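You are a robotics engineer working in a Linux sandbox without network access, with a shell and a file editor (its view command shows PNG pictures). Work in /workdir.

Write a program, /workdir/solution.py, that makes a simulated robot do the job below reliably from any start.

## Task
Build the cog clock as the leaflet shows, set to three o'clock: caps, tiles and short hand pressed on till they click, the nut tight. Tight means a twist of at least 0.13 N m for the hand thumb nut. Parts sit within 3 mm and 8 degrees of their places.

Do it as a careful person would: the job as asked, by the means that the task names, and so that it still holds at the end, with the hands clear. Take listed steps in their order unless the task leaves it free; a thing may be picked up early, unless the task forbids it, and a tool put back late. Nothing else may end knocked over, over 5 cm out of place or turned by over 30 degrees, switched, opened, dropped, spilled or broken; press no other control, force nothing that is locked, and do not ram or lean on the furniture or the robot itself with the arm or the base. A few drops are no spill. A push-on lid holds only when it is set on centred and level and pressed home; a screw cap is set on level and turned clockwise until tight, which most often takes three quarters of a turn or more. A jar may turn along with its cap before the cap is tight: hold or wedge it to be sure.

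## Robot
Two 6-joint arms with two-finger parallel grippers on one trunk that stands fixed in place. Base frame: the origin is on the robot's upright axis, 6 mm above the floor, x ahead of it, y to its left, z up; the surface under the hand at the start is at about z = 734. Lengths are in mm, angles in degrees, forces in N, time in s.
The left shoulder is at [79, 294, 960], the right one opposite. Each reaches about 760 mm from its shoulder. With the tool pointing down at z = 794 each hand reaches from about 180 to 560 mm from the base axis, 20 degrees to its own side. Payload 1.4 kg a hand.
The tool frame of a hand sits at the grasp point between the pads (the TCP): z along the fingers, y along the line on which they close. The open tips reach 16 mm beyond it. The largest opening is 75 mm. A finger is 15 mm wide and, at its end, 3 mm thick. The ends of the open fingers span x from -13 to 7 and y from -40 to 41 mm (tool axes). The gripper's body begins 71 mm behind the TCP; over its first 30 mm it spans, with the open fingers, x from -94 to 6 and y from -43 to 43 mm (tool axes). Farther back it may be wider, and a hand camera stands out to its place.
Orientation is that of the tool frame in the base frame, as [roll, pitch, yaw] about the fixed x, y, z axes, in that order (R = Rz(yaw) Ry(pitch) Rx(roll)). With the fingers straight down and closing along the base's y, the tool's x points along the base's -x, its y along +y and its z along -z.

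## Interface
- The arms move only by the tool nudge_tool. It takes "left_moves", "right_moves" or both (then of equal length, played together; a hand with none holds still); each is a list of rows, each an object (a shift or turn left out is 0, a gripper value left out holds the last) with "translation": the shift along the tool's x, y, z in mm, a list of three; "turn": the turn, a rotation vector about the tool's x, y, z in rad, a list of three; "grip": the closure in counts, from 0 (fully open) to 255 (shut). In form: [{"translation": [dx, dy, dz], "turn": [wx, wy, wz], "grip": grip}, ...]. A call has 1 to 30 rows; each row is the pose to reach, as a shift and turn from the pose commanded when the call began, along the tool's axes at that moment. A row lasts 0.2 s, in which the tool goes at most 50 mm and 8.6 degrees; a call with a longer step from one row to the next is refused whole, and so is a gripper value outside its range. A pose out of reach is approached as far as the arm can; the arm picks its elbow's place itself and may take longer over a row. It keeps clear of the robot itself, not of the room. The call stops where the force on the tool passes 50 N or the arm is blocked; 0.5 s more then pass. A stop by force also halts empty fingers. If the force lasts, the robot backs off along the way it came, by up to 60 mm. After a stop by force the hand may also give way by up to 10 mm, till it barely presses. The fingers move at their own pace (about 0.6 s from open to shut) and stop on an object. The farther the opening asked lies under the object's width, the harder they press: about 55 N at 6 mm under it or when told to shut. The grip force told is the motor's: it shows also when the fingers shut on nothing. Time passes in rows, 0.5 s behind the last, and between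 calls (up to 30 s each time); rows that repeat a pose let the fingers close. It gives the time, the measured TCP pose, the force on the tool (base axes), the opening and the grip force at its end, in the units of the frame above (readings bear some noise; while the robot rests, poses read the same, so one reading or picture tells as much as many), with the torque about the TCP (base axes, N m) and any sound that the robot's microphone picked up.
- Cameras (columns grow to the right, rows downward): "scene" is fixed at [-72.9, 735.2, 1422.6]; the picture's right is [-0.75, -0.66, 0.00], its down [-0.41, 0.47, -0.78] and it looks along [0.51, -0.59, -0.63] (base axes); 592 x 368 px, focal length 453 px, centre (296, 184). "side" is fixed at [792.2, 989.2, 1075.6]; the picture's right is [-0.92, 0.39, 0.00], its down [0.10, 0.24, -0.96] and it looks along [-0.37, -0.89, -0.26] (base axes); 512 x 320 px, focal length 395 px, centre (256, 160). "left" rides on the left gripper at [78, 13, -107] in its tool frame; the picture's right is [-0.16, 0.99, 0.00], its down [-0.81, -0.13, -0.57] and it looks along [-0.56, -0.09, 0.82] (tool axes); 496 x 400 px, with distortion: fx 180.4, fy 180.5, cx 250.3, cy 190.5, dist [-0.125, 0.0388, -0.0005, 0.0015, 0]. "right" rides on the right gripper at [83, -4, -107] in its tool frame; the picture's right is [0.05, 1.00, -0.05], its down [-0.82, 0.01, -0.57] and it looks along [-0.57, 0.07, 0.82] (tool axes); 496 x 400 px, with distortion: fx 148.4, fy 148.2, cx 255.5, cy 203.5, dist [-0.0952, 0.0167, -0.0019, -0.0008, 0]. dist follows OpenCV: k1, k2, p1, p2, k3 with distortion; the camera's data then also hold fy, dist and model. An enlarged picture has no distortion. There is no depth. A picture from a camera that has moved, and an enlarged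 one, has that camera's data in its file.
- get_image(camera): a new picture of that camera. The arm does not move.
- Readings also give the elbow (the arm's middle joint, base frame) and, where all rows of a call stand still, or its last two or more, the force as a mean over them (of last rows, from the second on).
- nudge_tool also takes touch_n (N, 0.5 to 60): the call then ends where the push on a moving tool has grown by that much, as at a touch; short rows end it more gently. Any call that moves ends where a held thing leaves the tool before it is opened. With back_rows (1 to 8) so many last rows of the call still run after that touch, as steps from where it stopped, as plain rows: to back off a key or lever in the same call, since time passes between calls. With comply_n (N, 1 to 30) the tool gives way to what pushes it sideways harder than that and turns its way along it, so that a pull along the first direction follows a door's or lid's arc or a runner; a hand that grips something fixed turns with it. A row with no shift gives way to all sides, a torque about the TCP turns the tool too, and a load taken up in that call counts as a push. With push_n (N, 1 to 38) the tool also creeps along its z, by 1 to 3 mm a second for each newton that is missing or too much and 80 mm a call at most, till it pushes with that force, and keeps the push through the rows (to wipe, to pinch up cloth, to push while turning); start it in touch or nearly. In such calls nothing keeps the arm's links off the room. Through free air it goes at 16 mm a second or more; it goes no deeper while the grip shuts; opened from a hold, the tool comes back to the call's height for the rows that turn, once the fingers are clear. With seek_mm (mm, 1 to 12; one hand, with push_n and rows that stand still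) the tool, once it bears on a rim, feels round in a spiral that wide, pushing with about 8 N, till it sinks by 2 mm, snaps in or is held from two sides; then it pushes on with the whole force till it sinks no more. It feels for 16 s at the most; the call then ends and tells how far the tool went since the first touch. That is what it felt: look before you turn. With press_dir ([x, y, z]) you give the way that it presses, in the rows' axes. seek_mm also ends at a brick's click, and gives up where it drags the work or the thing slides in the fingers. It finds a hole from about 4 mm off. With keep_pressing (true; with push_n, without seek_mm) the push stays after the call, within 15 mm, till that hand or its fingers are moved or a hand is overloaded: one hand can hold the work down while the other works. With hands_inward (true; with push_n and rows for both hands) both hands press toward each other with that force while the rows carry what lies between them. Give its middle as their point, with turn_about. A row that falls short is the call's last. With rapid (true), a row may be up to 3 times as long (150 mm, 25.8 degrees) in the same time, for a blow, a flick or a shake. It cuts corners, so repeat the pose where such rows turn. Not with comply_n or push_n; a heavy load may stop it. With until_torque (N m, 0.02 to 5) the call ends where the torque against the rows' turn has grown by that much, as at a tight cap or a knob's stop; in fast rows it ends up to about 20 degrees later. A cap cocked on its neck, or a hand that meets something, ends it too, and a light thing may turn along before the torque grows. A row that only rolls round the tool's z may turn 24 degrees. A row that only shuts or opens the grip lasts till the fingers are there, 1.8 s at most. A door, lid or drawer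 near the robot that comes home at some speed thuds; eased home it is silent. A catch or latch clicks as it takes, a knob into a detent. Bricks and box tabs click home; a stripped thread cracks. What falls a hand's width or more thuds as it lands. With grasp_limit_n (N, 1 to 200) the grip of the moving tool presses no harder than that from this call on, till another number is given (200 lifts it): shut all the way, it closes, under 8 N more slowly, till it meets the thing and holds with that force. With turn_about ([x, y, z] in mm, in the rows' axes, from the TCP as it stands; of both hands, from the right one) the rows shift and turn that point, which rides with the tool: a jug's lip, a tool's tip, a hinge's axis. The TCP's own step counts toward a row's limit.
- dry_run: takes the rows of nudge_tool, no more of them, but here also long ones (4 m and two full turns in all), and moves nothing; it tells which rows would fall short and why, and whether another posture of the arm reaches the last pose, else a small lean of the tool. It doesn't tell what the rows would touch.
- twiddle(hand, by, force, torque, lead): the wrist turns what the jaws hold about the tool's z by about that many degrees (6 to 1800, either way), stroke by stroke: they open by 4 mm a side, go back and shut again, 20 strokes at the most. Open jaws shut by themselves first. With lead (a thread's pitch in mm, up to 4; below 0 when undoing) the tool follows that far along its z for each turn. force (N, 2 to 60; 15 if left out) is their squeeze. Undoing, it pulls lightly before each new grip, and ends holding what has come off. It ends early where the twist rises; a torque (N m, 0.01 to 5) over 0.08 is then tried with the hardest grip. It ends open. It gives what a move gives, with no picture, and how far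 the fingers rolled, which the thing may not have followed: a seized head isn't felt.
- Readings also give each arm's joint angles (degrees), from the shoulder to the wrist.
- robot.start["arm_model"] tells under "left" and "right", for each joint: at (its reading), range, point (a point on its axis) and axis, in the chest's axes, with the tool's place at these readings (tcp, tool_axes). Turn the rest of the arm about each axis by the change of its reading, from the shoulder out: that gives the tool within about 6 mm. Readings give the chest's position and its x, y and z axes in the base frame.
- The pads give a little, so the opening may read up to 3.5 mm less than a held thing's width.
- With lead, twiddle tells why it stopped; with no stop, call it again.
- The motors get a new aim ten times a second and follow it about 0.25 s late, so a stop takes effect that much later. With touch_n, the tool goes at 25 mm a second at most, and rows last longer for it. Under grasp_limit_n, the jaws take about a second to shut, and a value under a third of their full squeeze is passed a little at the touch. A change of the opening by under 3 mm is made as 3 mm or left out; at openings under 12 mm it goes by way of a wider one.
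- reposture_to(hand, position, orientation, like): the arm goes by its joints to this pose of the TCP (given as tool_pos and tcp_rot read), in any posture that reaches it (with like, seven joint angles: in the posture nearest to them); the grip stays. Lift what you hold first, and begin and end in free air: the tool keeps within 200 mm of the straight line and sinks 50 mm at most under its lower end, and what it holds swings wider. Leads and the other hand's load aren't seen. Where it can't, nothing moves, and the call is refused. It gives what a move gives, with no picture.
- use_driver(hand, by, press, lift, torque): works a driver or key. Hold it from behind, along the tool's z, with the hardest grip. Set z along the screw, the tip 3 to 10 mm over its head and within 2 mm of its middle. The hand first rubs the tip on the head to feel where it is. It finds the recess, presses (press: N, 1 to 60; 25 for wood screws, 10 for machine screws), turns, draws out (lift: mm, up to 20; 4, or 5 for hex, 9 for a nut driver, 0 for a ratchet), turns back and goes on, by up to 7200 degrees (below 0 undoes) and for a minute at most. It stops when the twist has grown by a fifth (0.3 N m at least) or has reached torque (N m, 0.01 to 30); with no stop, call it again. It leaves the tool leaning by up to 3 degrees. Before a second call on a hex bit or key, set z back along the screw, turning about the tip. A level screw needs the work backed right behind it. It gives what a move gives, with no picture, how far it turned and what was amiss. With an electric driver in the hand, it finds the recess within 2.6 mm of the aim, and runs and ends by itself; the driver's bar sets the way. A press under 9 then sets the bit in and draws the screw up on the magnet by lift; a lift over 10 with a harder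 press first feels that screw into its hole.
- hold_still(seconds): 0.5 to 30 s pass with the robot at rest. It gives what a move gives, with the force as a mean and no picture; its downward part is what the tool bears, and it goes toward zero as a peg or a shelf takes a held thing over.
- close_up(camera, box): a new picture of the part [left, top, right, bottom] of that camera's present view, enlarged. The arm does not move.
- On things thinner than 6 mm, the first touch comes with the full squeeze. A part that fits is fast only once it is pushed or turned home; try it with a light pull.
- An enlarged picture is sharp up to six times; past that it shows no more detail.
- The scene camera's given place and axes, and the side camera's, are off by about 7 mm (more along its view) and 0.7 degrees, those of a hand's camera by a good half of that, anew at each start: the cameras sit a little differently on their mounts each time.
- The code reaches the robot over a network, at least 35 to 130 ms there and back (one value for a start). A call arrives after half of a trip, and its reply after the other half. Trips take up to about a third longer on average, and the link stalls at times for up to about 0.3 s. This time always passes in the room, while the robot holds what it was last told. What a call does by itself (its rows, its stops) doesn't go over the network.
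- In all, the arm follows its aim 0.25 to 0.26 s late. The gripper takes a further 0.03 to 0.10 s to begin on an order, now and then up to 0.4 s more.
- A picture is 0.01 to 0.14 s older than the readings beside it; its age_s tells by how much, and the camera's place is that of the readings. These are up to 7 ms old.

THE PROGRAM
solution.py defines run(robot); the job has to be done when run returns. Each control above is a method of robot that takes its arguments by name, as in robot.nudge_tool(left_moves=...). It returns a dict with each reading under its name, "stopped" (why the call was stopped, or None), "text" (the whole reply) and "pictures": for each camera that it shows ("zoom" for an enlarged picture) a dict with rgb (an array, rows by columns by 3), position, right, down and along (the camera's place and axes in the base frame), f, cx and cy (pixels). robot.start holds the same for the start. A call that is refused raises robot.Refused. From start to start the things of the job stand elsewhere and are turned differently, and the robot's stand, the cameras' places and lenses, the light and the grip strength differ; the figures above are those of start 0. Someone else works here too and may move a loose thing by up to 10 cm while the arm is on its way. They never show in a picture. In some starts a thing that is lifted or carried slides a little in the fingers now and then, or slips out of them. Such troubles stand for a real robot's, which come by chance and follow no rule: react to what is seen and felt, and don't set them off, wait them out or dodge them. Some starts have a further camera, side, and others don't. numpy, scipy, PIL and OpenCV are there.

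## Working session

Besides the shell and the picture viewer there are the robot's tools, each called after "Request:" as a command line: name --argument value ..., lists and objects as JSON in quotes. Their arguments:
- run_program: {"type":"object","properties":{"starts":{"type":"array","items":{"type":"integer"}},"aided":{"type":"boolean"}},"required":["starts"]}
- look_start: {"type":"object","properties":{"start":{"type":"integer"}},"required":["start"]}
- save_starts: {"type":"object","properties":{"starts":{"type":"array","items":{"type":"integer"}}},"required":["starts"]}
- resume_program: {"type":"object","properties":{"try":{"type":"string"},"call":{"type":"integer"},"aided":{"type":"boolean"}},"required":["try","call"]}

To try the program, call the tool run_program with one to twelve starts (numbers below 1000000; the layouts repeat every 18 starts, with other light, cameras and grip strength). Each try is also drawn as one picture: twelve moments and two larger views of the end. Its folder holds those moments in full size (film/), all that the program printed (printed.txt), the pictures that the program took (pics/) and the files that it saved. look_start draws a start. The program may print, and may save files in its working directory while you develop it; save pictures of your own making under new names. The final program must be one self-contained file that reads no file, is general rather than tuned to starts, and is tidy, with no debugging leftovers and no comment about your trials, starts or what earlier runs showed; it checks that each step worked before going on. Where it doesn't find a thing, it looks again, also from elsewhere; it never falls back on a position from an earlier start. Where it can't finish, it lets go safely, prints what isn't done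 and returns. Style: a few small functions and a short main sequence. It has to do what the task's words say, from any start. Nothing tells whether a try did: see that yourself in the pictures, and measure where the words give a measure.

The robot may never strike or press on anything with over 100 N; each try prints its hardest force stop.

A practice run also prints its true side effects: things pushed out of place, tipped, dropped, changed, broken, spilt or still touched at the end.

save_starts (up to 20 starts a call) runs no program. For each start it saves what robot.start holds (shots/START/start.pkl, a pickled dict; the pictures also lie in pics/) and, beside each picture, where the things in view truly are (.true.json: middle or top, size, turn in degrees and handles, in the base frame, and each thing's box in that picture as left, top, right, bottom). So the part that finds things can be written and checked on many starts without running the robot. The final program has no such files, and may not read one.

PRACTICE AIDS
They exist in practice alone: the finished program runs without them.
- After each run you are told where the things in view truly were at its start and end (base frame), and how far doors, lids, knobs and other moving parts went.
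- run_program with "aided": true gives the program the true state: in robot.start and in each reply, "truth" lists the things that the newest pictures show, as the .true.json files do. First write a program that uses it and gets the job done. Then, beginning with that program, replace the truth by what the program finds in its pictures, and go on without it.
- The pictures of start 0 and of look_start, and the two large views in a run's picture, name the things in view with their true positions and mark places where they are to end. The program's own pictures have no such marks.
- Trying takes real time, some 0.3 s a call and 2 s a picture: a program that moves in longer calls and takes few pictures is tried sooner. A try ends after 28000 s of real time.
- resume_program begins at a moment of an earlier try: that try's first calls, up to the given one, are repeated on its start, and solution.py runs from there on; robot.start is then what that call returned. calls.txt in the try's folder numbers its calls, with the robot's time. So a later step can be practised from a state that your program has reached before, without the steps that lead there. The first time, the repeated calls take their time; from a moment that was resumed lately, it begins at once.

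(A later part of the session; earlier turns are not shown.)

```bash
cd /workdir && cat src/*.py > solution.py && python -m pyflakes solution.py; python -c "import ast;ast.parse(open('solution.py').read())"; wc solution.py; sed -n 1,465p solution.py
```

```text
 1778 11223 88074 solution.py
"""Builds the cog clock: finds each part by its edges, then steers it onto its pin by sight and touch."""
import contextlib
import itertools
import re

import cv2
import numpy as np
from scipy.ndimage import maximum_filter1d
from scipy.optimize import least_squares
from scipy.spatial import KDTree
from scipy.spatial.transform import Rotation

X, Y, Z = np.eye(3)


# ---------------------------------------------------------------- poses (4 x 4, mm and degrees)

def shift(*offset):
    pose = np.eye(4)
    pose[:3, 3] = np.ravel(offset)
    return pose


def turn(vector):
    pose = np.eye(4)
    pose[:3, :3] = cv2.Rodrigues(np.radians(vector))[0]
    return pose


def turn_of(pose):
    return Rotation.from_matrix(pose[:3, :3]).as_rotvec(degrees=True)


def at(position, attitude):
    pose = np.eye(4)
    pose[:3, :3], pose[:3, 3] = attitude[:3, :3], position
    return pose


def inverse(pose):
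    return at(-pose[:3, :3].T @ pose[:3, 3], pose.T)


def apply(pose, points):
    return np.asarray(points, float) @ pose[:3, :3].T + pose[:3, 3]


def norm(vectors):
    return np.linalg.norm(vectors, axis=-1)


def unit(vectors):
    return vectors / (norm(vectors)[..., None] + 1e-12)


def angle(a, b):
    return np.degrees(np.arccos(np.clip(unit(a) @ unit(b), -1, 1)))


def tilt(pose):
    return angle(pose[:3, 2], Z)


def level(pose):
    return at(pose[:3, 3], swing(pose[:3, 2], Z) @ pose)


def swing(a, b):
    """The shortest turn that takes direction a to direction b."""
    axis = np.cross(a, b)
    return turn(unit(axis if norm(axis) > 1e-9 else np.cross(a, [.6, .7, .4])) * angle(a, b))


# ---------------------------------------------------------------- shapes as tables of edge points

# A row holds: point, tangent, the normals of the two faces that meet there, kind, and polarity
# (1 where the picture is brighter on the left of the tangent, -1 where darker, 0 where it may be either).
RIDGE, GROOVE, OUTLINE = 0, 1, 2


def circle(radius=1.0, count=36):
    a = np.linspace(0, 2 * np.pi, count, endpoint=False)
    return radius / np.cos(np.pi / count) * np.c_[np.cos(a), np.sin(a)]


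def rounded_box(length, width, radius):
    a = np.radians([q * 90 + d for q in range(4) for d in (0, 30, 60, 90)])
    corners = np.repeat([[1, 1], [-1, 1], [-1, -1], [1, -1]], 4, axis=0)
    return corners * [length / 2 - radius, width / 2 - radius] + radius * np.c_[np.cos(a), np.sin(a)]


def segment(a, b, normals, kind, polarity=0, step=1.6):
    count = max(1, round(norm(b - a) / step))
    return [[*(a + (b - a) * (i + .5) / count), *unit(b - a), *normals[0], *normals[1], kind, polarity]
            for i in range(count)]


def flat(polygon, z, polarity=0, step=1.6):
    """Edges of a figure on a face that looks up; polygons run anticlockwise."""
    points = np.c_[polygon, np.full(len(polygon), z)]
    return np.array([row for a, b in zip(points, np.roll(points, -1, 0))
                     for row in segment(a, b, (Z, Z), RIDGE, polarity, step)])


def loft(sections, stands=False):
    """Edges of a body given by its sections, (polygon, height) from the foot up."""
    rings = np.array([np.c_[polygon, np.full(len(polygon), z)] for polygon, z in sections])
    after = np.roll(rings, -1, 1)
    walls = unit(np.cross((after - rings)[:-1], np.diff(rings, axis=0)))
    lid = np.tile(Z, (1, rings.shape[1], 1))
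    faces = np.concatenate([lid if stands else -lid, walls, lid])
    rows = []
    for level, i in np.ndindex(rings.shape[:2]):
        kind = GROOVE if stands and level == 0 else RIDGE
        rows += segment(rings[level, i], after[level, i], faces[level:level + 2, i], kind)
        if level:
            rows += segment(rings[level - 1, i], rings[level, i], walls[level - 1, [i - 1, i]], OUTLINE)
    return np.array(rows)


def solid(polygon, profile, stands=False):
    return loft([(np.multiply(polygon, factor), z) for factor, z in profile], stands)


def moved(edges, pose):
    edges = edges.copy()
    edges[:, :12] = (edges[:, :12].reshape(-1, 3) @ pose[:3, :3].T).reshape(-1, 12)
    edges[:, :3] += pose[:3, 3]
    return edges


def behind(points, eye, posts):
    """Which points are hidden from the eye by upright cylinders (x, y, radius, foot, top)."""
    hidden = np.zeros(len(points), bool)
    ray = eye - points + 1e-9
    for x, y, radius, foot, top in posts:
        ends = (np.array([[foot + .2], [top - .2]]) - points[:, 2]) / ray[:, 2]
        first, last = np.clip(ends.min(0), 0, 1), np.clip(ends.max(0), 0, 1)
        offset = points[:, :2] - [x, y]
        nearest = np.clip(-(offset * ray[:, :2]).sum(1) / norm(ray[:, :2]) ** 2, first, last)
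        hidden |= (last > first) & (norm(offset + nearest[:, None] * ray[:, :2]) < radius - .2)
    return hidden


class Shape:
    def __init__(self, edges, posts=()):
        self.edges, self.posts = np.vstack(edges), list(posts)

    def scaled(self, factor):
        return Shape([self.edges * np.r_[[factor] * 3, np.ones(11)]], np.multiply(self.posts, factor))

    def turned_part(self, radius):
        """The edges within the radius that look the same however the shape is turned about its axis."""
        out = norm(self.edges[:, :2])
        return Shape([self.edges[(abs((self.edges[:, :2] * self.edges[:, 3:5]).sum(1)) < .15 * out) & (out < radius)]])

    def visible(self, eye):
        e = self.edges
        view = eye - e[:, :3]
        one, two = (view * e[:, 6:9]).sum(1) > 0, (view * e[:, 9:12]).sum(1) > 0
        e = e[np.choose(e[:, 12].astype(int), [one | two, one & two, one != two])]
        return e[~behind(e[:, :3], eye, self.posts)]


# ---------------------------------------------------------------- the kit, at its nominal size

FACE_HEIGHT, PANEL_RADIUS, MAT_THICKNESS, MAT_BORDER = 28, 120, 11, 8
PANEL_DISCS = np.array([(0, 0, PANEL_RADIUS, 0, 0), (0, 131, 14, 0, 0)])  # its face and its hanger, as posts


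def polar(radius, angles):
    return np.c_[radius * np.cos(angles), radius * np.sin(angles)]


def on_dial(hour, radius, height=0):
    """A place in the panel's frame: z up from its face, y toward twelve o'clock."""
    return shift(radius * np.sin(hour * np.pi / 6), radius * np.cos(hour * np.pi / 6), height)


def panel_shape():
    def pin(radius, foot, top):
        return solid(circle(1, 12), [(radius, foot), (radius, top - 1.2), (radius - 1.2, top)], True)

    edges = [flat(circle(114, 120), 0, -1, 9), flat(circle(118, 120), 0, 1, 9), pin(2, 57, 64.6),
             solid(circle(1, 24), [(7, 0), (7, 40)], True), solid(circle(1, 18), [(4.5, 40), (4.5, 47.5)], True)]
    posts = [(0, 0, 7, 0, 40), (0, 0, 4.5, 40, 56), (0, 0, 2, 56, 65)]
    for hour in range(12):
        if hour % 3:
            edges.append(moved(flat(circle(3, 12), 0, 1), on_dial(hour, 100)))
        else:
            edges.append(moved(pin(2.5, 0, 5.8), on_dial(hour, 98)))
            posts.append((*on_dial(hour, 98)[:2, 3], 2.5, 0, 5))
    for hour in range(0, 12, 2):
        place, (collar, top) = on_dial(hour, 50), (1, 11) if hour % 4 else (14, 32)
        edges += [moved(flat(circle(6, 24), collar, 1), place), moved(pin(2.5, collar, top), place)]
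        posts += [(*place[:2, 3], 6, 0, collar), (*place[:2, 3], 2.5, collar, top)]
    return Shape(edges, posts)


def cog_shape(teeth, spokes, radius):
    flanks = 2 * np.pi / teeth * np.add.outer(np.arange(teeth), [-.308, -.141, .141, .308]).ravel()
    edges = [flat(polar(radius - np.tile([4, 0, 0, 4], teeth), flanks), 4, step=3),
             solid(circle(), [(8.9, 4), (8.9, 11.8)], True), flat(circle(2.95, 16), 12.2, -1)]
    half, across = np.pi / spokes, np.linspace(-1, 1, 7)
    for middle in half * np.arange(1, 2 * spokes, 2):
        window = [polar(r, middle + steps * (half - 2 / r))
                  for r, steps in ((radius - 9.1, across), (11.6, across[::-2]))]
        edges.append(flat(np.vstack(window), 4, step=2.5))
    return Shape(edges, [(0, 0, radius, 0, 4), (0, 0, 8.9, 4, 12)])


def strokes(lines, width, z):
    boxes = []
    for a, b in np.array(lines, float):
        side = unit(b - a)[::-1] * [width / 2, -width / 2]
        boxes.append(np.float32([a + side, b + side, b - side, a - side]))
    edges = np.vstack([flat(box, z, -1) for box in boxes])
    return edges[[all(cv2.pointPolygonTest(box, tuple(p), True) < .05 for box in boxes) for p in edges[:, :2]]]


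def hole_below(radius):
    return moved(flat(circle(radius, 20), 0), turn(180 * X))


def tile_shape(numeral, length):
    letters = {"I": (3.6, [(0, 0)]), "V": (9, [(0, -3.35), (0, 3.35)]), "X": (9, [(-3.7, 3.7), (3.7, -3.7)])}
    x, lines = -sum(letters[letter][0] for letter in numeral) / 2, []
    for width, legs in map(letters.get, numeral):
        lines += [[(x + width / 2 + foot, -6), (x + width / 2 + head, 6)] for foot, head in legs]
        x += width
    underline = [[(1.9 - length / 2, -7.4), (length / 2 - 1.9, -7.4)]]
    return Shape([solid(rounded_box(length, 18, 2), [(1, 0), (1, 10)]), hole_below(2.7),
                  strokes(lines, 2.06, 10.4), strokes(underline, 1.28, 10.4)],
                 [(k * (length / 2 - 9), 0, 9, 0, 10) for k in (-1, 1)])


def hand_shape(length, neck, spade, height, hole):
    half = [(neck + 7, spade), (neck, 1.8), (8, 2.8), (-8, 3.5), (-16, 4.1)]
    outline = np.array([(length, 0)] + half + [(x, -y) for x, y in half[::-1]])
    blade = [(x, 0, 1.5, 0, 2) for x in np.arange(-14, length - 2, 6)]
    return Shape([solid(outline, [(1, 0), (1, 2)]), solid(circle(), [(9, 0), (9, height)]), flat(hole, height, -1, 1)],
                 [(0, 0, 9, -1, height)] + blade)


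def cap_shape():
    return Shape([solid(circle(), [(8, .5), (8, 9), (5, 11)]), hole_below(2.7)], [(0, 0, 8, 0, 9)])


def nut_shape():
    return Shape([solid(circle(), [(8.6, .8), (8.6, 9.2), (7.8, 10)]), flat(circle(3.05, 16), 10),
                  flat(circle(2.3, 16), 9.3, -1), hole_below(2.5)], [(0, 0, 8.6, .8, 9.2)])


# ---------------------------------------------------------------- matching shapes to a picture

SPINS = np.array([turn(by * Z) for by in range(0, 360, 2)])
COMPASS = circle(1, 12)[:6]


def camera_pose(picture):
    u, _, v = np.linalg.svd(np.column_stack([picture["right"], picture["down"], picture["along"]]))
    return at(picture["position"], u @ v)


def edge_features(image):
    """Four channels: the doubled direction of colour edges, and the direction in which it gets brighter."""
    image = cv2.GaussianBlur(image, (0, 0), .7)
    light = cv2.GaussianBlur(image.mean(2), (0, 0), 2)[..., None] + 15
    gx, gy = (cv2.Scharr(image, -1, *order) / (32 * light) for order in ((1, 0), (0, 1)))
    doubled = np.dstack([(gx * gx - gy * gy).sum(2), 2 * (gx * gy).sum(2)])
    rising = np.dstack([gx.mean(2), gy.mean(2)])
    floor = .03 ** 2 + .25 * cv2.dilate(norm(doubled), np.ones((5, 5)))
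    return np.dstack([doubled / (norm(doubled) + floor)[..., None],
                      rising / np.sqrt(norm(rising) ** 2 + floor / 1.5)[..., None]])


def edge_codes(normals, polarity):
    nx, ny = normals.T
    either = polarity == 0
    return np.c_[either * (nx * nx - ny * ny), either * 2 * nx * ny, polarity * nx, polarity * ny]


def sample(image, pixels):
    grid = pixels.reshape(len(pixels), -1, 2).astype(np.float32)
    values = cv2.remap(image, grid, None, cv2.INTER_LINEAR, borderMode=cv2.BORDER_REPLICATE)
    return values.reshape(pixels.shape[:-1] + image.shape[2:])


def balanced(support, normals):
    """The support for edge points, averaged so that it is high only if edges of every direction have some."""
    weights = (normals @ COMPASS.T) ** 4
    return ((support @ weights / (weights.sum(0) + 3)).min(-1) + support.mean(-1)) / 2


class View:
    """An enlarged picture, with the camera's pose and a mask of what is clear of the robot's fingers."""

    def __init__(self, picture, pose):
        self.image = picture["rgb"].astype(np.float32)
        self.smooth = cv2.GaussianBlur(self.image, (0, 0), .8)
        self.focal, self.centre = picture["f"], np.array([picture["cx"], picture["cy"]]) - .5
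        self.pose = pose
        self.clear = np.pad(np.ones(np.subtract(self.image.shape[:2], 6), np.uint8), 3)
        self.cache = {}

    def project(self, points):
        local = apply(inverse(self.pose), points)
        return local[..., :2] / np.maximum(local[..., 2:], 1) * self.focal + self.centre

    def rays(self, pixels):
        flat_rays = (np.asarray(pixels) - self.centre) / self.focal
        return np.concatenate([flat_rays, np.ones_like(flat_rays[..., :1])], -1) @ self.pose[:3, :3].T

    def on_level(self, pixels, height):
        rays, eye = self.rays(pixels), self.pose[:3, 3]
        return eye + rays * (height - eye[2]) / np.minimum(rays[..., 2:], -1e-3)

    def depth(self, point):
        return (point - self.pose[:3, 3]) @ self.pose[:3, 2]

    def cover(self, corners):
        hull = cv2.convexHull(np.clip(self.project(corners), -2e4, 2e4).astype(np.int32))
        cv2.fillConvexPoly(self.clear, hull, 0)
        self.cache = {}

    def features(self, shrink, blur):
        if (shrink, blur) not in self.cache:
            image, clear = (cv2.resize(layer, None, fx=1 / shrink, fy=1 / shrink, interpolation=cv2.INTER_AREA)
                            for layer in (self.image, self.clear))
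            features = edge_features(image) * clear[..., None]
            self.cache[shrink, blur] = cv2.GaussianBlur(features, (0, 0), blur) if blur else features
        return self.cache[shrink, blur]

    def edges(self, shape, pose, masked=True):
        """The shape's edge points in sight: place, pixel, normal in the picture and polarity."""
        rows = shape.visible(apply(inverse(pose), self.pose[:3, 3]))
        points = apply(pose, rows[:, :3])
        pixels = self.project(points)
        along = unit(self.project(apply(pose, rows[:, :3] + .01 * rows[:, 3:6])) - pixels)
        keep = sample(self.clear, pixels) > 0 if masked and len(rows) else slice(None)
        return points[keep], pixels[keep], (along[:, ::-1] * [1, -1])[keep], rows[keep, 13]

    def quality(self, shape, pose):
        """How well edges of all directions bear the pose out: about 0 by chance, 0.5 for a good match."""
        _, pixels, normals, polarity = self.edges(shape, pose)
        if len(pixels) < 12:
            return 0.
        shrink = int(np.clip(round(self.focal / self.depth(pose[:3, 3]) / 2.2), 1, 5))
        seen = sample(self.features(shrink, 0), (pixels + .5) / shrink - .5)
        in_sight = len(pixels) / len(self.edges(shape, pose, masked=False)[0])
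        return balanced((seen * edge_codes(normals, polarity)).sum(1), normals) * min(in_sight / .55, 1)

    def warmth(self, point):
        """The log of red over blue round about a point."""
        ring = np.vstack([circle(4, 12), circle(6, 12)]) @ self.pose[:3, :2].T
        return np.clip(np.median(np.log(sample(self.smooth, self.project(point + ring)) + 10) @ [1, 0, -1]), -.6, .9)

    def slide(self, shape, pose, reach, grain):
        """Slides the shape across the line of sight, up to reach mm in steps of grain mm: [(score, pose), ...]."""
        depth = self.depth(pose[:3, 3])
        shrink = max(1, round(grain * self.focal / depth))
        features = self.features(shrink, .8)
        _, pixels, normals, polarity = self.edges(shape, pose, masked=False)
        cells = np.round((pixels + .5) / shrink - .5).astype(int)
        room = int(reach * self.focal / depth / shrink) + 1
        keep = ((cells > -room) & (cells < np.add(features.shape[1::-1], room - 1))).all(1)
        if depth < 20 or not keep.any():
            return [(0., pose)]
        low, high = cells[keep].min(0), cells[keep].max(0) + 1
        (x, y), codes = (cells[keep] - low).T, edge_codes(normals, polarity)[keep]
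        stamp = np.zeros((*(high - low)[::-1], 4), np.float32)
        np.add.at(stamp, (y, x), codes)
        window = cv2.warpAffine(features, np.c_[np.eye(2), room - low], tuple(map(int, high - low + 2 * room)))
        sums = cv2.matchTemplate(window, stamp, cv2.TM_CCORR).T
        summits = sums == cv2.dilate(sums, np.ones((3, 3)))
        peaks = np.argwhere(summits)[np.argsort(-sums[summits])[:12]]
        scores = balanced((window[y + peaks[:, 1:], x + peaks[:, :1]] * codes).sum(2), normals[keep]) * keep.mean()
        steps = (peaks - room) * shrink * depth / self.focal @ self.pose[:3, :2].T
        return [(scores[best], shift(steps[best]) @ pose) for best in np.argsort(-scores)[:4]]

    def spin(self, shape, pose):
        """The pose, turned about the shape's own axis to where it matches best."""
        rows = shape.edges[shape.edges[:, 11] > .99]
        ends = [self.project(apply(pose, points @ SPINS[:, :3, :3].transpose(0, 2, 1)))
                for points in (rows[:, :3], rows[:, :3] + .01 * rows[:, 3:6])]
        normals = (unit(ends[1] - ends[0])[..., ::-1] * [1, -1]).reshape(-1, 2)
        shrink = max(1, round(.7 * self.focal / self.depth(pose[:3, 3])))
        seen = sample(self.features(shrink, .8), (ends[0] + .5) / shrink - .5)
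        scores = (seen * edge_codes(normals, np.tile(rows[:, 13], len(SPINS))).reshape(seen.shape)).sum((1, 2))
        return pose @ SPINS[scores.argmax()]

    def offsets(self, shape, pose, reach):
        """Distances (px) from the shape's edges to the picture's, their weights and their slopes by the pose."""
        points, pixels, normals, polarity = self.edges(shape, pose)
        if len(points) == 0:
            return np.zeros(0), np.zeros(0), np.zeros((0, 6))
        steps = np.arange(-reach - 1, reach + 1.01, .5)
        lines = pixels[:, None] + steps[:, None] * normals[:, None]
        along = normals[:, None, ::-1] * [1.2, -1.2]
        profile = sum(sample(self.smooth, lines + k * along) for k in (-1, 0, 1)) / 3
        change, steps = profile[:, 2:] - profile[:, :-2], steps[1:-1]
        strength = norm(change) / (profile.mean((1, 2))[:, None] + 20) * (change.sum(2) * polarity[:, None] >= 0)
        before, here, after = strength[:, :-2], strength[:, 1:-1], strength[:, 2:]
        merit = ((here > before) & (here >= after)) * np.sqrt(here) * np.exp(-(steps[1:-1] / reach) ** 2)
        best = np.arange(len(points)), merit.argmax(1)
        found = merit[best] > 0
        bend = np.minimum(before[best] - 2 * here[best] + after[best], -1e-9)
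        offset = steps[1:-1][best[1]] + found * .25 * (before[best] - after[best]) / bend
        weight = found * np.clip(here[best] / .1, 0, 1) / (1 + (2 * offset / reach) ** 2) ** 2
        local = apply(inverse(self.pose), points)
        slope = np.c_[normals, -(normals * local[:, :2]).sum(1) / local[:, 2]] * self.focal / local[:, 2:]
        slope = slope @ self.pose[:3, :3].T
        return offset, weight, np.c_[np.radians(np.cross(points - pose[:3, 3], slope)), slope]


def fit(views, shape, pose, doubt, reaches=(8, 5, 3, 2)):
    """Draws the shape onto the pictures' edges; doubt is how far off its tilt, turn and place may be."""
    expected, prior = pose, np.repeat(doubt, (2, 1, 3)) ** -2.
    for reach in reaches:
        for _ in range(5):
            offset, weight, slope = map(np.concatenate, zip(*(view.offsets(shape, pose, reach) for view in views)))
            weight = weight * 2 / reach ** 2
            back = np.r_[turn_of(expected @ inverse(pose)), expected[:3, 3] - pose[:3, 3]]
            step = np.linalg.solve(slope.T @ (slope * weight[:, None]) + np.diag(prior),
                                   slope.T @ (weight * offset) + prior * back)
            pose = at(pose[:3, 3] + step[3:], turn(step[:3]) @ pose)
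            if np.all(abs(slope @ step) < reach / 15):
                break
    return pose


def match(view, shape, guesses, reach, doubt=(8, 8, 10), grain=.8, tries=3):
    """The best fit near any of the guessed poses: (quality, pose)."""
    slid = sorted((hit for guess in guesses for hit in view.slide(shape, guess, reach, grain)), key=lambda hit: -hit[0])
    fitted = [fit([view], shape, pose, doubt) for _, pose in slid[:tries]]
    return max(((view.quality(shape, pose), pose) for pose in fitted), key=lambda hit: hit[0])


def fit_rim(view, pose, radius, span):
    """Moves a rough pose of the panel so that its brass rim lies on the ring that the picture shows."""
    a, radii = np.radians(np.arange(0, 360, 3)), radius + np.arange(-span, span, .7)
    pixels = view.project(apply(pose, radii[:, None] * np.c_[np.cos(a), np.sin(a), 0 * a][:, None]))
    colour = np.log(sample(view.smooth, pixels) + 10)
    rise = colour[:, 4:] - colour[:, :-4]
    brass = np.clip(rise[..., 0], 0, 1) * (rise[..., 0] - rise[..., 2]) * sample(view.clear, pixels[:, 2:-2])
    rows = np.flatnonzero(brass.max(1) > .03)
    if len(rows) < 20:
        return pose
    columns, a = brass[rows].argmax(1) + 2, a[rows]
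    waves = np.c_[1 + 0 * a, np.cos(a), np.sin(a), np.cos(2 * a), np.sin(2 * a)]
    draws = np.random.default_rng(0).integers(len(rows), size=(300, 6))
    ovals = (np.linalg.pinv(waves[draws]) @ radii[columns][draws][..., None])[..., 0]
    close = abs(ovals @ waves.T - radii[columns]) < 2
    rays, eye = view.rays(pixels[rows, columns][close[close.sum(1).argmax()]]), view.pose[:3, 3]

    def misfit(change):
        back = inverse(pose @ at(change[3:], turn(change[:3])))
        origin, directions = apply(back, eye), rays @ back[:3, :3].T
        hits = origin - directions * origin[2] / directions[:, 2:]
        return np.r_[norm(hits) - radius, change * np.repeat([.15, .02], 3)]

    change = least_squares(misfit, np.zeros(6), loss="soft_l1").x
    return pose @ at(change[3:], turn(change[:3]))
python3.13: No module named pyflakes
```

```bash
cd /workdir && sed -n 466,915p solution.py
```

```text
# ---------------------------------------------------------------- the arms

DOWN = np.diag([-1., 1, -1, 1])


def tool_attitude(heading, lean=0):
    """Fingers down, the camera on the side away from the heading; lean tips the fingers along the heading."""
    return turn(heading * Z) @ turn(-lean * Y) @ DOWN


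class Linkage:
    """Forward and inverse kinematics of an arm's six joints."""

    HOME = np.array([0., 0, 90, 90, 90, 0])

    def __init__(self, model, chest):
        used = [0, 1, 3, 4, 5, 6]
        self.low, self.high = np.array(model["range"])[used].T
        self.zero, self.axes = np.array(model["at"])[used], unit(np.array(model["axis"])[used])
        self.points = np.array(model["point"])[used] + chest
        attitude = Rotation.from_matrix(np.transpose(model["tool_axes"])).as_matrix()
        self.tool = at(np.add(model["tcp"], chest), attitude)
        links = self.links(self.HOME)
        self.points = np.array([apply(link, point) for link, point in zip(links, self.points)])
        self.axes = np.array([link[:3, :3] @ axis for link, axis in zip(links, self.axes)]).round()
        self.tool, self.zero = links[-1] @ self.tool, self.HOME
        self.wrist = np.r_[self.points[5, :2], self.points[4, 2], 1]

    def links(self, angles):
        turns = [shift(point) @ turn(axis * change) @ shift(-point)
                 for point, axis, change in zip(self.points, self.axes, angles - self.zero)]
        return list(itertools.accumulate(turns, np.matmul))

    def forward(self, angles):
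        return self.links(angles)[-1] @ self.tool

    def levers(self, angles, point):
        """How far a point of the hand moves along each axis (columns) for a radian of each joint (rows)."""
        return np.array([np.cross(link[:3, :3] @ axis, point - apply(link, origin))
                         for link, origin, axis in zip(self.links(angles), self.points, self.axes)])

    def heading(self, point):
        x, y = point[:2] - self.points[0, :2]
        return np.degrees(np.arctan2(y, x))

    def solve(self, poses):
        """Joint angles for a stack of tool poses, and the degrees left to the nearest limit (< 0: out of reach)."""
        base, shoulder, elbow, pitch = self.points[:4]
        change = poses @ inverse(self.tool)
        wrist = (change @ self.wrist)[:, :3] - base
        out = norm(wrist[:, :2])
        heading = np.arctan2(wrist[:, 1], wrist[:, 0]) - (self.wrist[1] - base[1]) / out
        attitude = Rotation.from_rotvec(np.outer(-heading, Z)) * Rotation.from_matrix(change[:, :3, :3])
        slope, sway, roll = attitude.as_euler("YXZ").T

        def planar(vector):
            return vector[0] - 1j * vector[2]

        upper, fore, hand = planar(elbow - shoulder), planar(pitch - elbow), planar(self.wrist[:3] - pitch)
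        span = out - 1j * wrist[:, 2] - planar(shoulder - base) - hand * np.exp(1j * slope)
        cosine = (abs(span) ** 2 - abs(upper) ** 2 - abs(fore) ** 2) / (2 * abs(upper * fore))
        bend = np.arccos(np.clip(cosine, -1, 1))
        fold = bend - np.angle(fore / upper)
        lift = np.angle(span / (upper + fore * np.exp(1j * fold)))
        angles = self.HOME + self.axes.sum(1) * np.degrees(np.c_[heading, lift, fold, slope - lift - fold, sway, roll])
        stretch = np.where(cosine < 1, np.degrees(bend) - 8, -8 - 100 * (cosine - 1))
        return angles, np.minimum(np.minimum(angles - self.low, self.high - angles).min(1), stretch)

    def angles(self, pose):
        return self.solve(pose[None])[0][0]


# ---------------------------------------------------------------- the gripper, in its tool frame

WIDEST, FINGERTIP = 75, 16
PLAY = 12  # how much wider than a part the jaws stand when they come for it or leave it
FINGER = [(-71, -94, 6, 20), (-55, -94, 6, 20), (-45, -58, 6, 20), (-35, -41, 6, 16.8), (-12.6, -26.4, 6, 7.45),
          (14.5, -8.8, 6, 2.54), (16, -7.86, 4.5, 1.54)]  # sections: z, from x, to x, thickness


def finger_sections(opening, side):
    inner = opening / 2 + .2
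    return [(np.array([(back, inner), (front, inner), (front, inner + thick), (back, inner + min(thick, 5))])[::side]
             * [1, side], z) for z, back, front, thick in FINGER]


def fingers_shape(opening):
    edges = np.vstack([loft(finger_sections(opening, side)[3:]) for side in (1, -1)])
    edges[:, 12] = OUTLINE
    return Shape([edges[edges[:, 2] > -34]])


def block(low, high):
    (x0, y0, z0), (x1, y1, z1) = low, high
    return np.array([(x, y, z) for z in (z0, z1) for x, y in ((x0, y0), (x1, y0), (x1, y1), (x0, y1))], float)


def gripper_blocks(opening):
    """The fingers and their housing, as blocks of eight corners."""
    rings = [[np.c_[polygon, [z] * 4] for polygon, z in finger_sections(opening, side)] for side in (1, -1)]
    return [np.vstack(pair) for finger in rings for pair in zip(finger, finger[1:])] + [
        block((-94, -45, -130), (6, 45, -71))]


def skin(corners, step):
    """Points all over the faces of a block."""
    cube = corners[[0, 1, 3, 2, 4, 5, 7, 6]].reshape(2, 2, 2, 3)
    shares = [np.linspace([1, 0], [0, 1], int(norm(np.diff(cube, axis=k)).max() / step) + 2) for k in range(3)]
    points = np.einsum("ai,bj,ck,ijkn->abcn", *shares, cube)
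    return points[np.pad(np.zeros(np.subtract(points.shape[:3], 2), bool), 1, constant_values=True)]


def hand_points(opening, mount):
    camera = apply(mount, block((-15, -15, -33), (15, 15, 0)))
    rod, wrist = block((0, -8, -128), (85, 8, -112)), block((-84, -40, -280), (-4, 40, -130))
    return np.vstack([skin(corners, 4 if corners[:, 2].min() > -40 else 9)
                      for corners in gripper_blocks(opening) + [camera, rod]] + [skin(wrist, 25)])


# ---------------------------------------------------------------- what stands on the bench

NOMINAL_PANEL = panel_shape()
WARMTH = {"teal": -.5, "silver": 0, "copper": .8, "blue": -.5, "red": .8, "gold": .7,
          "cap": .8, "tile": .12, "short": .1, "long": .1, "nut": .65}
STEADY_SIDES = {"tile": (0, 360, 90), "short": (22.5, 360, 45)}  # headings at which a part does not roll in the pads


class Part:
    """A piece of the kit. Its frame lies at the foot of its hole; pose is None while its place is not known."""

    def __init__(self, name, kind, shape, seat, pin_top, sides, height, scale):
        self.name, self.kind, self.shape = name, kind, shape.scaled(scale)
        self.seat, self.pin = at(seat[:3, 3] * scale, seat), (pin_top - seat[2, 3]) * scale
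        self.sides, self.middle = np.multiply(sides, scale), height * scale / 2 * Z
        self.collar = {"cog": 4.3, "cap": 3, "tile": 3.3}.get(kind, 2.1)  # the fingertips' height over its foot
        self.points = np.vstack([self.shape.edges[::2, :3], self.shape.edges[1::4, :3] * [1, 1, 0]])
        self.radius, self.warmth = norm(self.points[:, :2]).max(), WARMTH[name.split()[0]]
        self.hub = self.shape.turned_part(21 if kind == "cog" else 10) if kind in ("cog", "hand") else None
        self.round = kind in ("cog", "cap", "nut")
        self.headings = np.arange(*STEADY_SIDES.get(name.split()[0], (0, 360, 15)))
        self.poor_closing = {"hand": X, "tile": unit(np.cross(Z, seat[:3, 3]))}.get(kind, 0 * X)
        self.clicks = kind in ("cap", "tile") or name == "short hand"
        self.pose, self.trust, self.last_seen, self.done = None, 0, None, False
        self.proud = 0  # how far above its seat it was last seen
        self.missed = []  # poses of the tool in which the fingers shut on nothing

    def lose(self, pose):
        self.pose, self.trust, self.last_seen, self.done = None, 0, apply(pose, self.middle), False


def kit(scale):
    """The parts in the leaflet's order, with the sides and heights between which the fingers can take them."""
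    cogs = [("teal", 6, 16, 6, 28), ("silver", 2, 24, 4, 27.5), ("copper", 10, 20, 5, 29),
            ("blue", 4, 22, 5, 27), ("red", 8, 14, 3, 26.5), ("gold", 12, 18, 6, 29)]
    tiles = [("IX", 9, 27), ("VI", 6, 24), ("III", 3, 21), ("XII", 12, 30)]
    rows = [(f"{colour} cog", "cog", cog_shape(*form), on_dial(hour, 50, 1 if hour % 4 else 14),
             11 if hour % 4 else 32, (18, 18), 12) for colour, hour, *form in cogs]
    rows += [(f"cap at {hour}", "cap", cap_shape(), on_dial(hour, 50, 26), 32, (16, 16), 11) for hour in (4, 8, 12)]
    rows += [(f"tile {numeral}", "tile", tile_shape(numeral, length), on_dial(hour, 98), 6, (length, 18), 10)
             for numeral, hour, length in tiles]
    rows += [("short hand", "hand", hand_shape(60.3, 36.2, 7, 9, circle(4.9)), shift(0, 0, 40), 65, (18, 18), 9),
             ("long hand", "hand", hand_shape(86.3, 62.2, 5, 8, rounded_box(8, 5.54, .01)),
              shift(0, 0, 49) @ turn(90 * Z), 65, (18, 18), 8),
             ("nut", "nut", nut_shape(), shift(0, 0, 57), 65, (17, 17), 10)]
    return [Part(*row, scale) for row in rows]


class Bench:
    """The panel's pose, the parts, and a map of how high things stand."""

    CELL, CORNER, CELLS = 1.5, np.array([140, -560]), (520, 820)

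    def __init__(self):
        self.panel, self.scale, self.shape, self.parts = None, 1., NOMINAL_PANEL, []
        self.mat_pose, self.mat = None, np.array([[-370., -160], [370, 150]])
        self.clicked = False  # whether the part being put on has been heard to click

    def set_out(self, panel, scale):
        self.panel, self.scale, self.mat_pose = panel, scale, panel @ shift(-FACE_HEIGHT * scale * Z)
        self.shape, self.parts = NOMINAL_PANEL.scaled(scale), kit(scale)

    def move_panel(self, pose):
        self.panel = at((*pose[:2, 3], self.panel[2, 3]), level(pose))
        for part in self.parts:
            if part.done:
                part.pose = self.panel @ part.seat

    def cells(self, points):
        return np.clip((points[..., :2] - self.CORNER) / self.CELL, 0, np.subtract(self.CELLS, 1)).round().astype(int)

    def local(self, points):
        return (points[..., :2] - self.mat_pose[:2, 3]) @ self.mat_pose[:2, :2]

    def inset(self, points):
        """How far the points lie within the mat's edge."""
        local = self.local(points)
        return np.minimum(local - self.mat[0], self.mat[1] - local).min(-1)

    def ground(self, points):
        return self.mat_pose[2, 3] - MAT_THICKNESS * (self.inset(points) < 0)

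    def way_out(self, points):
        """The level shift that frees the points from the panel's overhang, so that they can be lifted past it."""
        local, discs = apply(inverse(self.panel), points), PANEL_DISCS * self.scale
        out = unit(local[norm(local[:, :2]).argmin(), :2])
        free = (way for way in itertools.count(0, 3)
                if (norm(local[:, None, :2] + way * out - discs[:, :2]) > discs[:, 2] + 12).all())
        return self.panel[:3, :2] @ out * next(free) * (local[:, 2].mean() < -10)

    def dial(self):
        """The panel's shape with the hubs, caps and tiles on it, as far as they leave each other in sight."""
        built = [part for part in self.parts if part.done]
        posts = [(*apply(part.seat, (x, y, 0))[:2], radius, foot + part.seat[2, 3], top + part.seat[2, 3])
                 for part in built for x, y, radius, foot, top in part.shape.posts]
        marks = [moved((part.shape.turned_part(10) if part.kind == "cog" else part.shape).edges[::2], part.seat)
                 for part in built if part.kind in ("cog", "cap", "tile")]
        return Shape([self.shape.edges] + marks, self.shape.posts + posts)

    def unhidden(self, view, shape, pose):
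        """The shape without the edges that the clock hides from the camera, and the share that is left."""
        local, eye = inverse(self.panel) @ pose, apply(inverse(self.panel), view.pose[:3, 3])
        posts = [np.add(post, (0, 0, 1.5, 0, 1.5)) for post in self.dial().posts if norm(post[:2] - local[:2, 3]) > 14]
        rest = Shape([shape.edges[~behind(apply(local, shape.edges[:, :3]), eye, posts)]], shape.posts)
        return rest, len(view.edges(rest, pose)[0]) / max(len(view.edges(shape, pose)[0]), 1)

    def relief(self, margin, without=None):
        """Heights over a grid of the bench, with the leaflet and the robot's shelf, all widened by the margin."""
        if self.panel is None:
            return np.zeros(self.CELLS, np.float32)
        places = np.moveaxis(np.indices(self.CELLS), 0, -1) * self.CELL + self.CORNER
        heights = np.float32(self.ground(places) + np.clip((self.local(places)[..., 1] - 240) * 2.4, 0, 300))
        heights[places[..., 0] < 170] = 895
        for thing, pose in [(self, self.panel)] + [(part, part.pose) for part in self.parts if part is not without]:
            posts = thing.shape.posts + list(PANEL_DISCS * self.scale) * (thing is self)
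            for x, y, radius, foot, top in posts if pose is not None else []:
                ends = apply(pose, [(x, y, foot), (x, y, top)])
                (i, j), (k, m) = self.cells(ends.mean(0) + [[-radius - 2], [radius + 2]])
                inside = norm(places[i:k, j:m] - ends.mean(0)[:2]) < radius + .5
                summit = ends[:, 2].max() + radius * norm(pose[:2, 2])
                heights[i:k, j:m] = np.maximum(heights[i:k, j:m], inside * summit)
        width, widen = 2 * round(abs(margin) / self.CELL) + 1, cv2.dilate if margin > 0 else cv2.erode
        return widen(heights, cv2.getStructuringElement(cv2.MORPH_ELLIPSE, (width, width)))

    def headroom(self, relief, points, poses):
        """For each of the poses, the least height of the points over the relief."""
        if len(poses) > 100:
            return np.concatenate([self.headroom(relief, points, half) for half in np.array_split(poses, 2)])
        placed = np.float32(points) @ np.float32(poses[:, :3, :3].transpose(0, 2, 1)) + poses[:, None, :3, 3]
        cells = self.cells(placed)
        return (placed[..., 2] - relief[cells[..., 0], cells[..., 1]]).min(1)


# ---------------------------------------------------------------- moving and looking

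class Failure(Exception):
    """The job cannot be finished."""


class Setback(Failure):
    """A step did not work out; it may be tried again."""


def between(a, b, share):
    return at(a[:3, 3] + share * (b[:3, 3] - a[:3, 3]), turn(share * turn_of(b @ inverse(a))) @ a)


def paced(poses, stride, sweep=7.5):
    """Even steps of at most stride mm and sweep degrees along a line of poses, without its first."""
    costs = [max(norm(b[:3, 3] - a[:3, 3]) / stride, norm(turn_of(b @ inverse(a))) / sweep, 1e-6)
             for a, b in zip(poses, poses[1:])]
    total = np.r_[0, np.cumsum(costs)]
    marks = np.interp(np.linspace(0, total[-1], int(total[-1]) + 2)[1:-1], total, range(len(poses)))
    return [between(poses[int(mark)], poses[int(mark) + 1], mark % 1) for mark in marks] + [poses[-1]]


class Arm:
    """One arm. Its poses are true ones: the motors' readings with the joints' offsets added."""

    LAG = np.array([.2, .5, .45, .7, .7, .8])  # degrees by which friction holds each joint back
    GIVE = np.degrees(1 / np.array([300, 330, 400, 28, 28, 28]))  # degrees for each N m

    def __init__(self, robot, side, bench):
        self.robot, self.side, self.bench = robot, side, bench
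        self.linkage = Linkage(robot.start["arm_model"][side], robot.start["chest position"])
        self.lens, self.offsets = robot.start["pictures"][side], np.zeros(6)
        self.partner, self.parked = None, False
        self.note(robot.start)
        self.order, self.order_known, self.jaws = self.reading, False, WIDEST
        self.bracket = self.mount = inverse(self.reading) @ camera_pose(self.lens)
        self.part, self.hold = None, None

    def note(self, reply):
        attitude = Rotation.from_euler("xyz", reply[f"{self.side}_tcp_rot"], degrees=True).as_matrix()
        self.reading, self.opening = at(reply[f"{self.side}_tool_pos"], attitude), reply[f"{self.side}_opening"]
        self.force, self.reply = np.array(reply[f"{self.side}_contact_force"]), reply
        self.listen(reply)

    def twist(self, point):
        """The torque on the hand (N m) about the upright through a point."""
        return self.reply[f"{self.side}_wrist_torque"][2] + np.cross(self.pose[:3, 3] - point, self.force)[2] / 1000

    def listen(self, reply):
        self.bench.clicked |= bool(re.search("heard:.*(snap|click)", reply.get("text") or ""))

    def offset(self, pose, sign=1):
        return self.linkage.forward(self.linkage.angles(pose) + sign * self.offsets)

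    @property
    def pose(self):
        return self.offset(self.reading)

    @property
    def aim(self):
        return self.offset(self.order)

    def play(self, poses, jaws=None, **options):
        """Goes through the poses, one to a row where the steps allow it."""
        self.jaws = self.jaws if jaws is None else jaws
        marks = [self.order] + [self.offset(self.within_reach(pose), -1) for pose in poses]
        orders = [order for pair in zip(marks, marks[1:]) for order in paced(pair, 48, 8.3)]
        for first in range(0, len(orders), 30):
            steps = inverse(self.order) @ orders[first:first + 30]
            rows = [{"translation": step[:3, 3].tolist(), "turn": np.radians(turn_of(step)).tolist(),
                     "grip": round(255 * (1 - self.jaws / WIDEST))} for step in steps]
            self.note(self.robot.nudge_tool(**{f"{self.side}_moves": rows}, **options))
            self.order = orders[first + len(rows) - 1]
            if self.reply["stopped"] or "out of reach" in self.reply["text"]:
                for arm in (self, self.partner):
                    arm.note(self.reply)
                    arm.order, arm.order_known = arm.reading, False
                break

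    def grip(self, jaws, **options):
        self.play([self.aim] * 2, jaws, **options)

    def glide(self, pose, stride=10):
        self.play(paced([self.aim, pose], stride))

    def creep(self, pose):
        """Makes up, a little at a time, for what the fingertips fall short of the pose, unless they are held back."""
        for _ in range(8):
            error = apply(pose - self.pose, FINGERTIP * Z)
            if norm(error) < 1.2 or norm(self.force) > 18:
                break
            self.play([shift(unit(error) * min(.6 * norm(error), 1.3)) @ self.aim])

    def shaken(self, pose):
        """A dying shake about the pose, which frees the joints of their friction."""
        angles = self.linkage.angles(pose)
        sizes = np.linspace(1.8, .5, 8) * (-1) ** np.arange(8)
        return [self.linkage.forward(angles + size * self.LAG) for size in sizes] + [pose]

    def stirred(self, start, end):
        """A way between two poses on which the wrist makes the fingertips circle by a few millimetres."""
        return [self.linkage.forward(self.linkage.angles(self.within_reach(between(start, end, row / 10)))
                                     + 1.7 * self.LAG * [0, 0, 0, np.cos(1.4 * row), np.sin(1.4 * row), 0])
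                for row in range(11)] + [end]

    def loaded(self, pose, force):
        """The pose to order so that the fingertips, held back at this pose, push with the force (a vector)."""
        angles = self.linkage.angles(pose)
        torques = self.linkage.levers(angles, apply(pose, FINGERTIP * Z)) @ force / 1000
        return self.linkage.forward(angles + self.GIVE * torques)

    def within_reach(self, pose):
        """The pose, leant outward about the fingertips as far as it takes to reach it."""
        axis, tip = turn(self.linkage.heading(pose[:3, 3]) * Z)[:3, 1], apply(pose, FINGERTIP * Z)
        for lean in range(60):
            leant = shift(tip) @ turn(-lean * axis) @ shift(-tip) @ pose
            if self.linkage.solve(leant[None])[1][0] > 0:
                return leant
        raise Setback(f"the {self.side} arm cannot reach there")

    def anchor(self):
        """Orders the present pose outright, since rows count from the last order and any stop leaves it unknown."""
        if self.order_known:
            return
        attitude = Rotation.from_matrix(self.order[:3, :3]).as_euler("xyz", degrees=True)
        with contextlib.suppress(self.robot.Refused):
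            self.note(self.robot.reposture_to(hand=self.side, position=self.order[:3, 3].tolist(),
                                              orientation=attitude.tolist(),
                                              like=list(self.reply[f"{self.side}_joint angles"])))
            self.order_known = True

    def park(self):
        if not self.parked:
            self.cross(at(self.linkage.points[0] * [1, 1.2, 0] + [250, 0, 980], tool_attitude(0)))
            self.parked = True

    def travel(self, goal, **options):
        self.partner.park()
        self.parked = False
        self.cross(goal, **options)

    def cross(self, goal, jaws=None, settle=False):
        """Goes up, sets the jaws, goes across and down; it keeps low, but is up a row ahead of what is in the way."""
        start, bench = self.aim, self.bench
        first, last = self.linkage.angles(start), self.linkage.angles(goal)
        count = int(max(norm((goal - start)[:3, 3]) / 6, abs(last - first).max() / 1.5)) + 2
        line = np.array([self.linkage.forward(angles) for angles in np.linspace(first, last, count)])
        points = hand_points(max(self.opening, jaws or 0), self.mount)
        if self.part:
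            points = np.vstack([points, apply(self.hold, self.part.points)])
        lowest = line[:, 2, 3] + 20 - bench.headroom(bench.relief(20, self.part), points, line)
        heights = np.maximum(line[:, 2, 3], maximum_filter1d(lowest, 13))
        line[:, 2, 3] = np.minimum(np.maximum.accumulate(heights), np.maximum.accumulate(heights[::-1])[::-1])
        up, across, down = ([self.within_reach(pose) for pose in leg] for leg in
                            (paced([start, line[0]], 5), line, paced([line[-1], goal], 5)))
        rows = paced([start] + up, 20) + up[-1:]
        if not self.order_known or jaws is not None and abs(jaws - self.jaws) > PLAY / 2:
            self.play(rows)
            self.anchor()
            rows = []
        rows += paced(across, 30) + across[-1:] + paced(across[-1:] + down, 15)
        self.play(rows + (self.shaken(rows[-1]) if settle else rows[-1:]), jaws)
        if self.reply["stopped"] or "other arm" in self.reply["text"]:
            raise Setback(self.reply["stopped"] or "the arms are in each other's way")

    def look(self, centre, radius):
        """An enlarged picture of what lies within the radius of a point."""
        lens, middle = self.lens, apply(inverse(self.pose @ self.mount), centre)
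        rim = middle + radius * np.array([X, -X, .8 * Y, -.8 * Y])
        rays = np.c_[np.clip(rim[:, :2] / max(middle[2], 1), -1.8, 1.8), np.ones(4)]
        matrix = np.array([[lens["f"], 0, lens["cx"]], [0, lens["fy"], lens["cy"]], [0, 0, 1]])
        pixels = cv2.projectPoints(rays, np.zeros(3), np.zeros(3), matrix, np.array(lens["dist"]))[0][:, 0]
        low, high = np.clip([pixels.min(0), pixels.max(0)], 0, lens["rgb"].shape[1::-1]).round()
        if min(high - low) < 12:
            raise Setback("the place is out of the camera's sight")
        reply = self.robot.close_up(camera=self.side, box=np.r_[low, high].tolist())
        self.listen(reply)
        picture = reply["pictures"]["zoom"]
        tool = self.offset(camera_pose(picture) @ inverse(self.bracket))
        view = View(picture, tool @ self.mount)
        for corners in gripper_blocks(self.opening):
            view.cover(apply(tool, corners + .7 * np.sign(corners - corners.mean(0))))
        return view

    def viewpoints(self, centre, distance):
        """Poses from which the camera sees the point past the fingertips, the most upright first."""
        heading = self.linkage.heading(centre)
        choices = sorted(itertools.product(range(-10, 61, 5), (0, -20, 20), (0, -40, 40, -80, 80)),
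                         key=lambda c: abs(c[0]) + abs(c[1]) + abs(c[2]) / 4)
        sight = self.mount[:3, 3] + distance * unit(np.array([-.17, 0, 1]))
        poses = np.array([shift(centre) @ tool_attitude(heading, lean) @ turn(sway * X) @ turn(roll * Z) @ shift(-sight)
                          for lean, sway, roll in choices])
        poses = poses[self.linkage.solve(poses)[1] > 8]
        return poses[self.bench.headroom(self.bench.relief(14), hand_points(WIDEST, self.mount), poses) > 25]


# ---------------------------------------------------------------- finding the panel and the arms' errors
```

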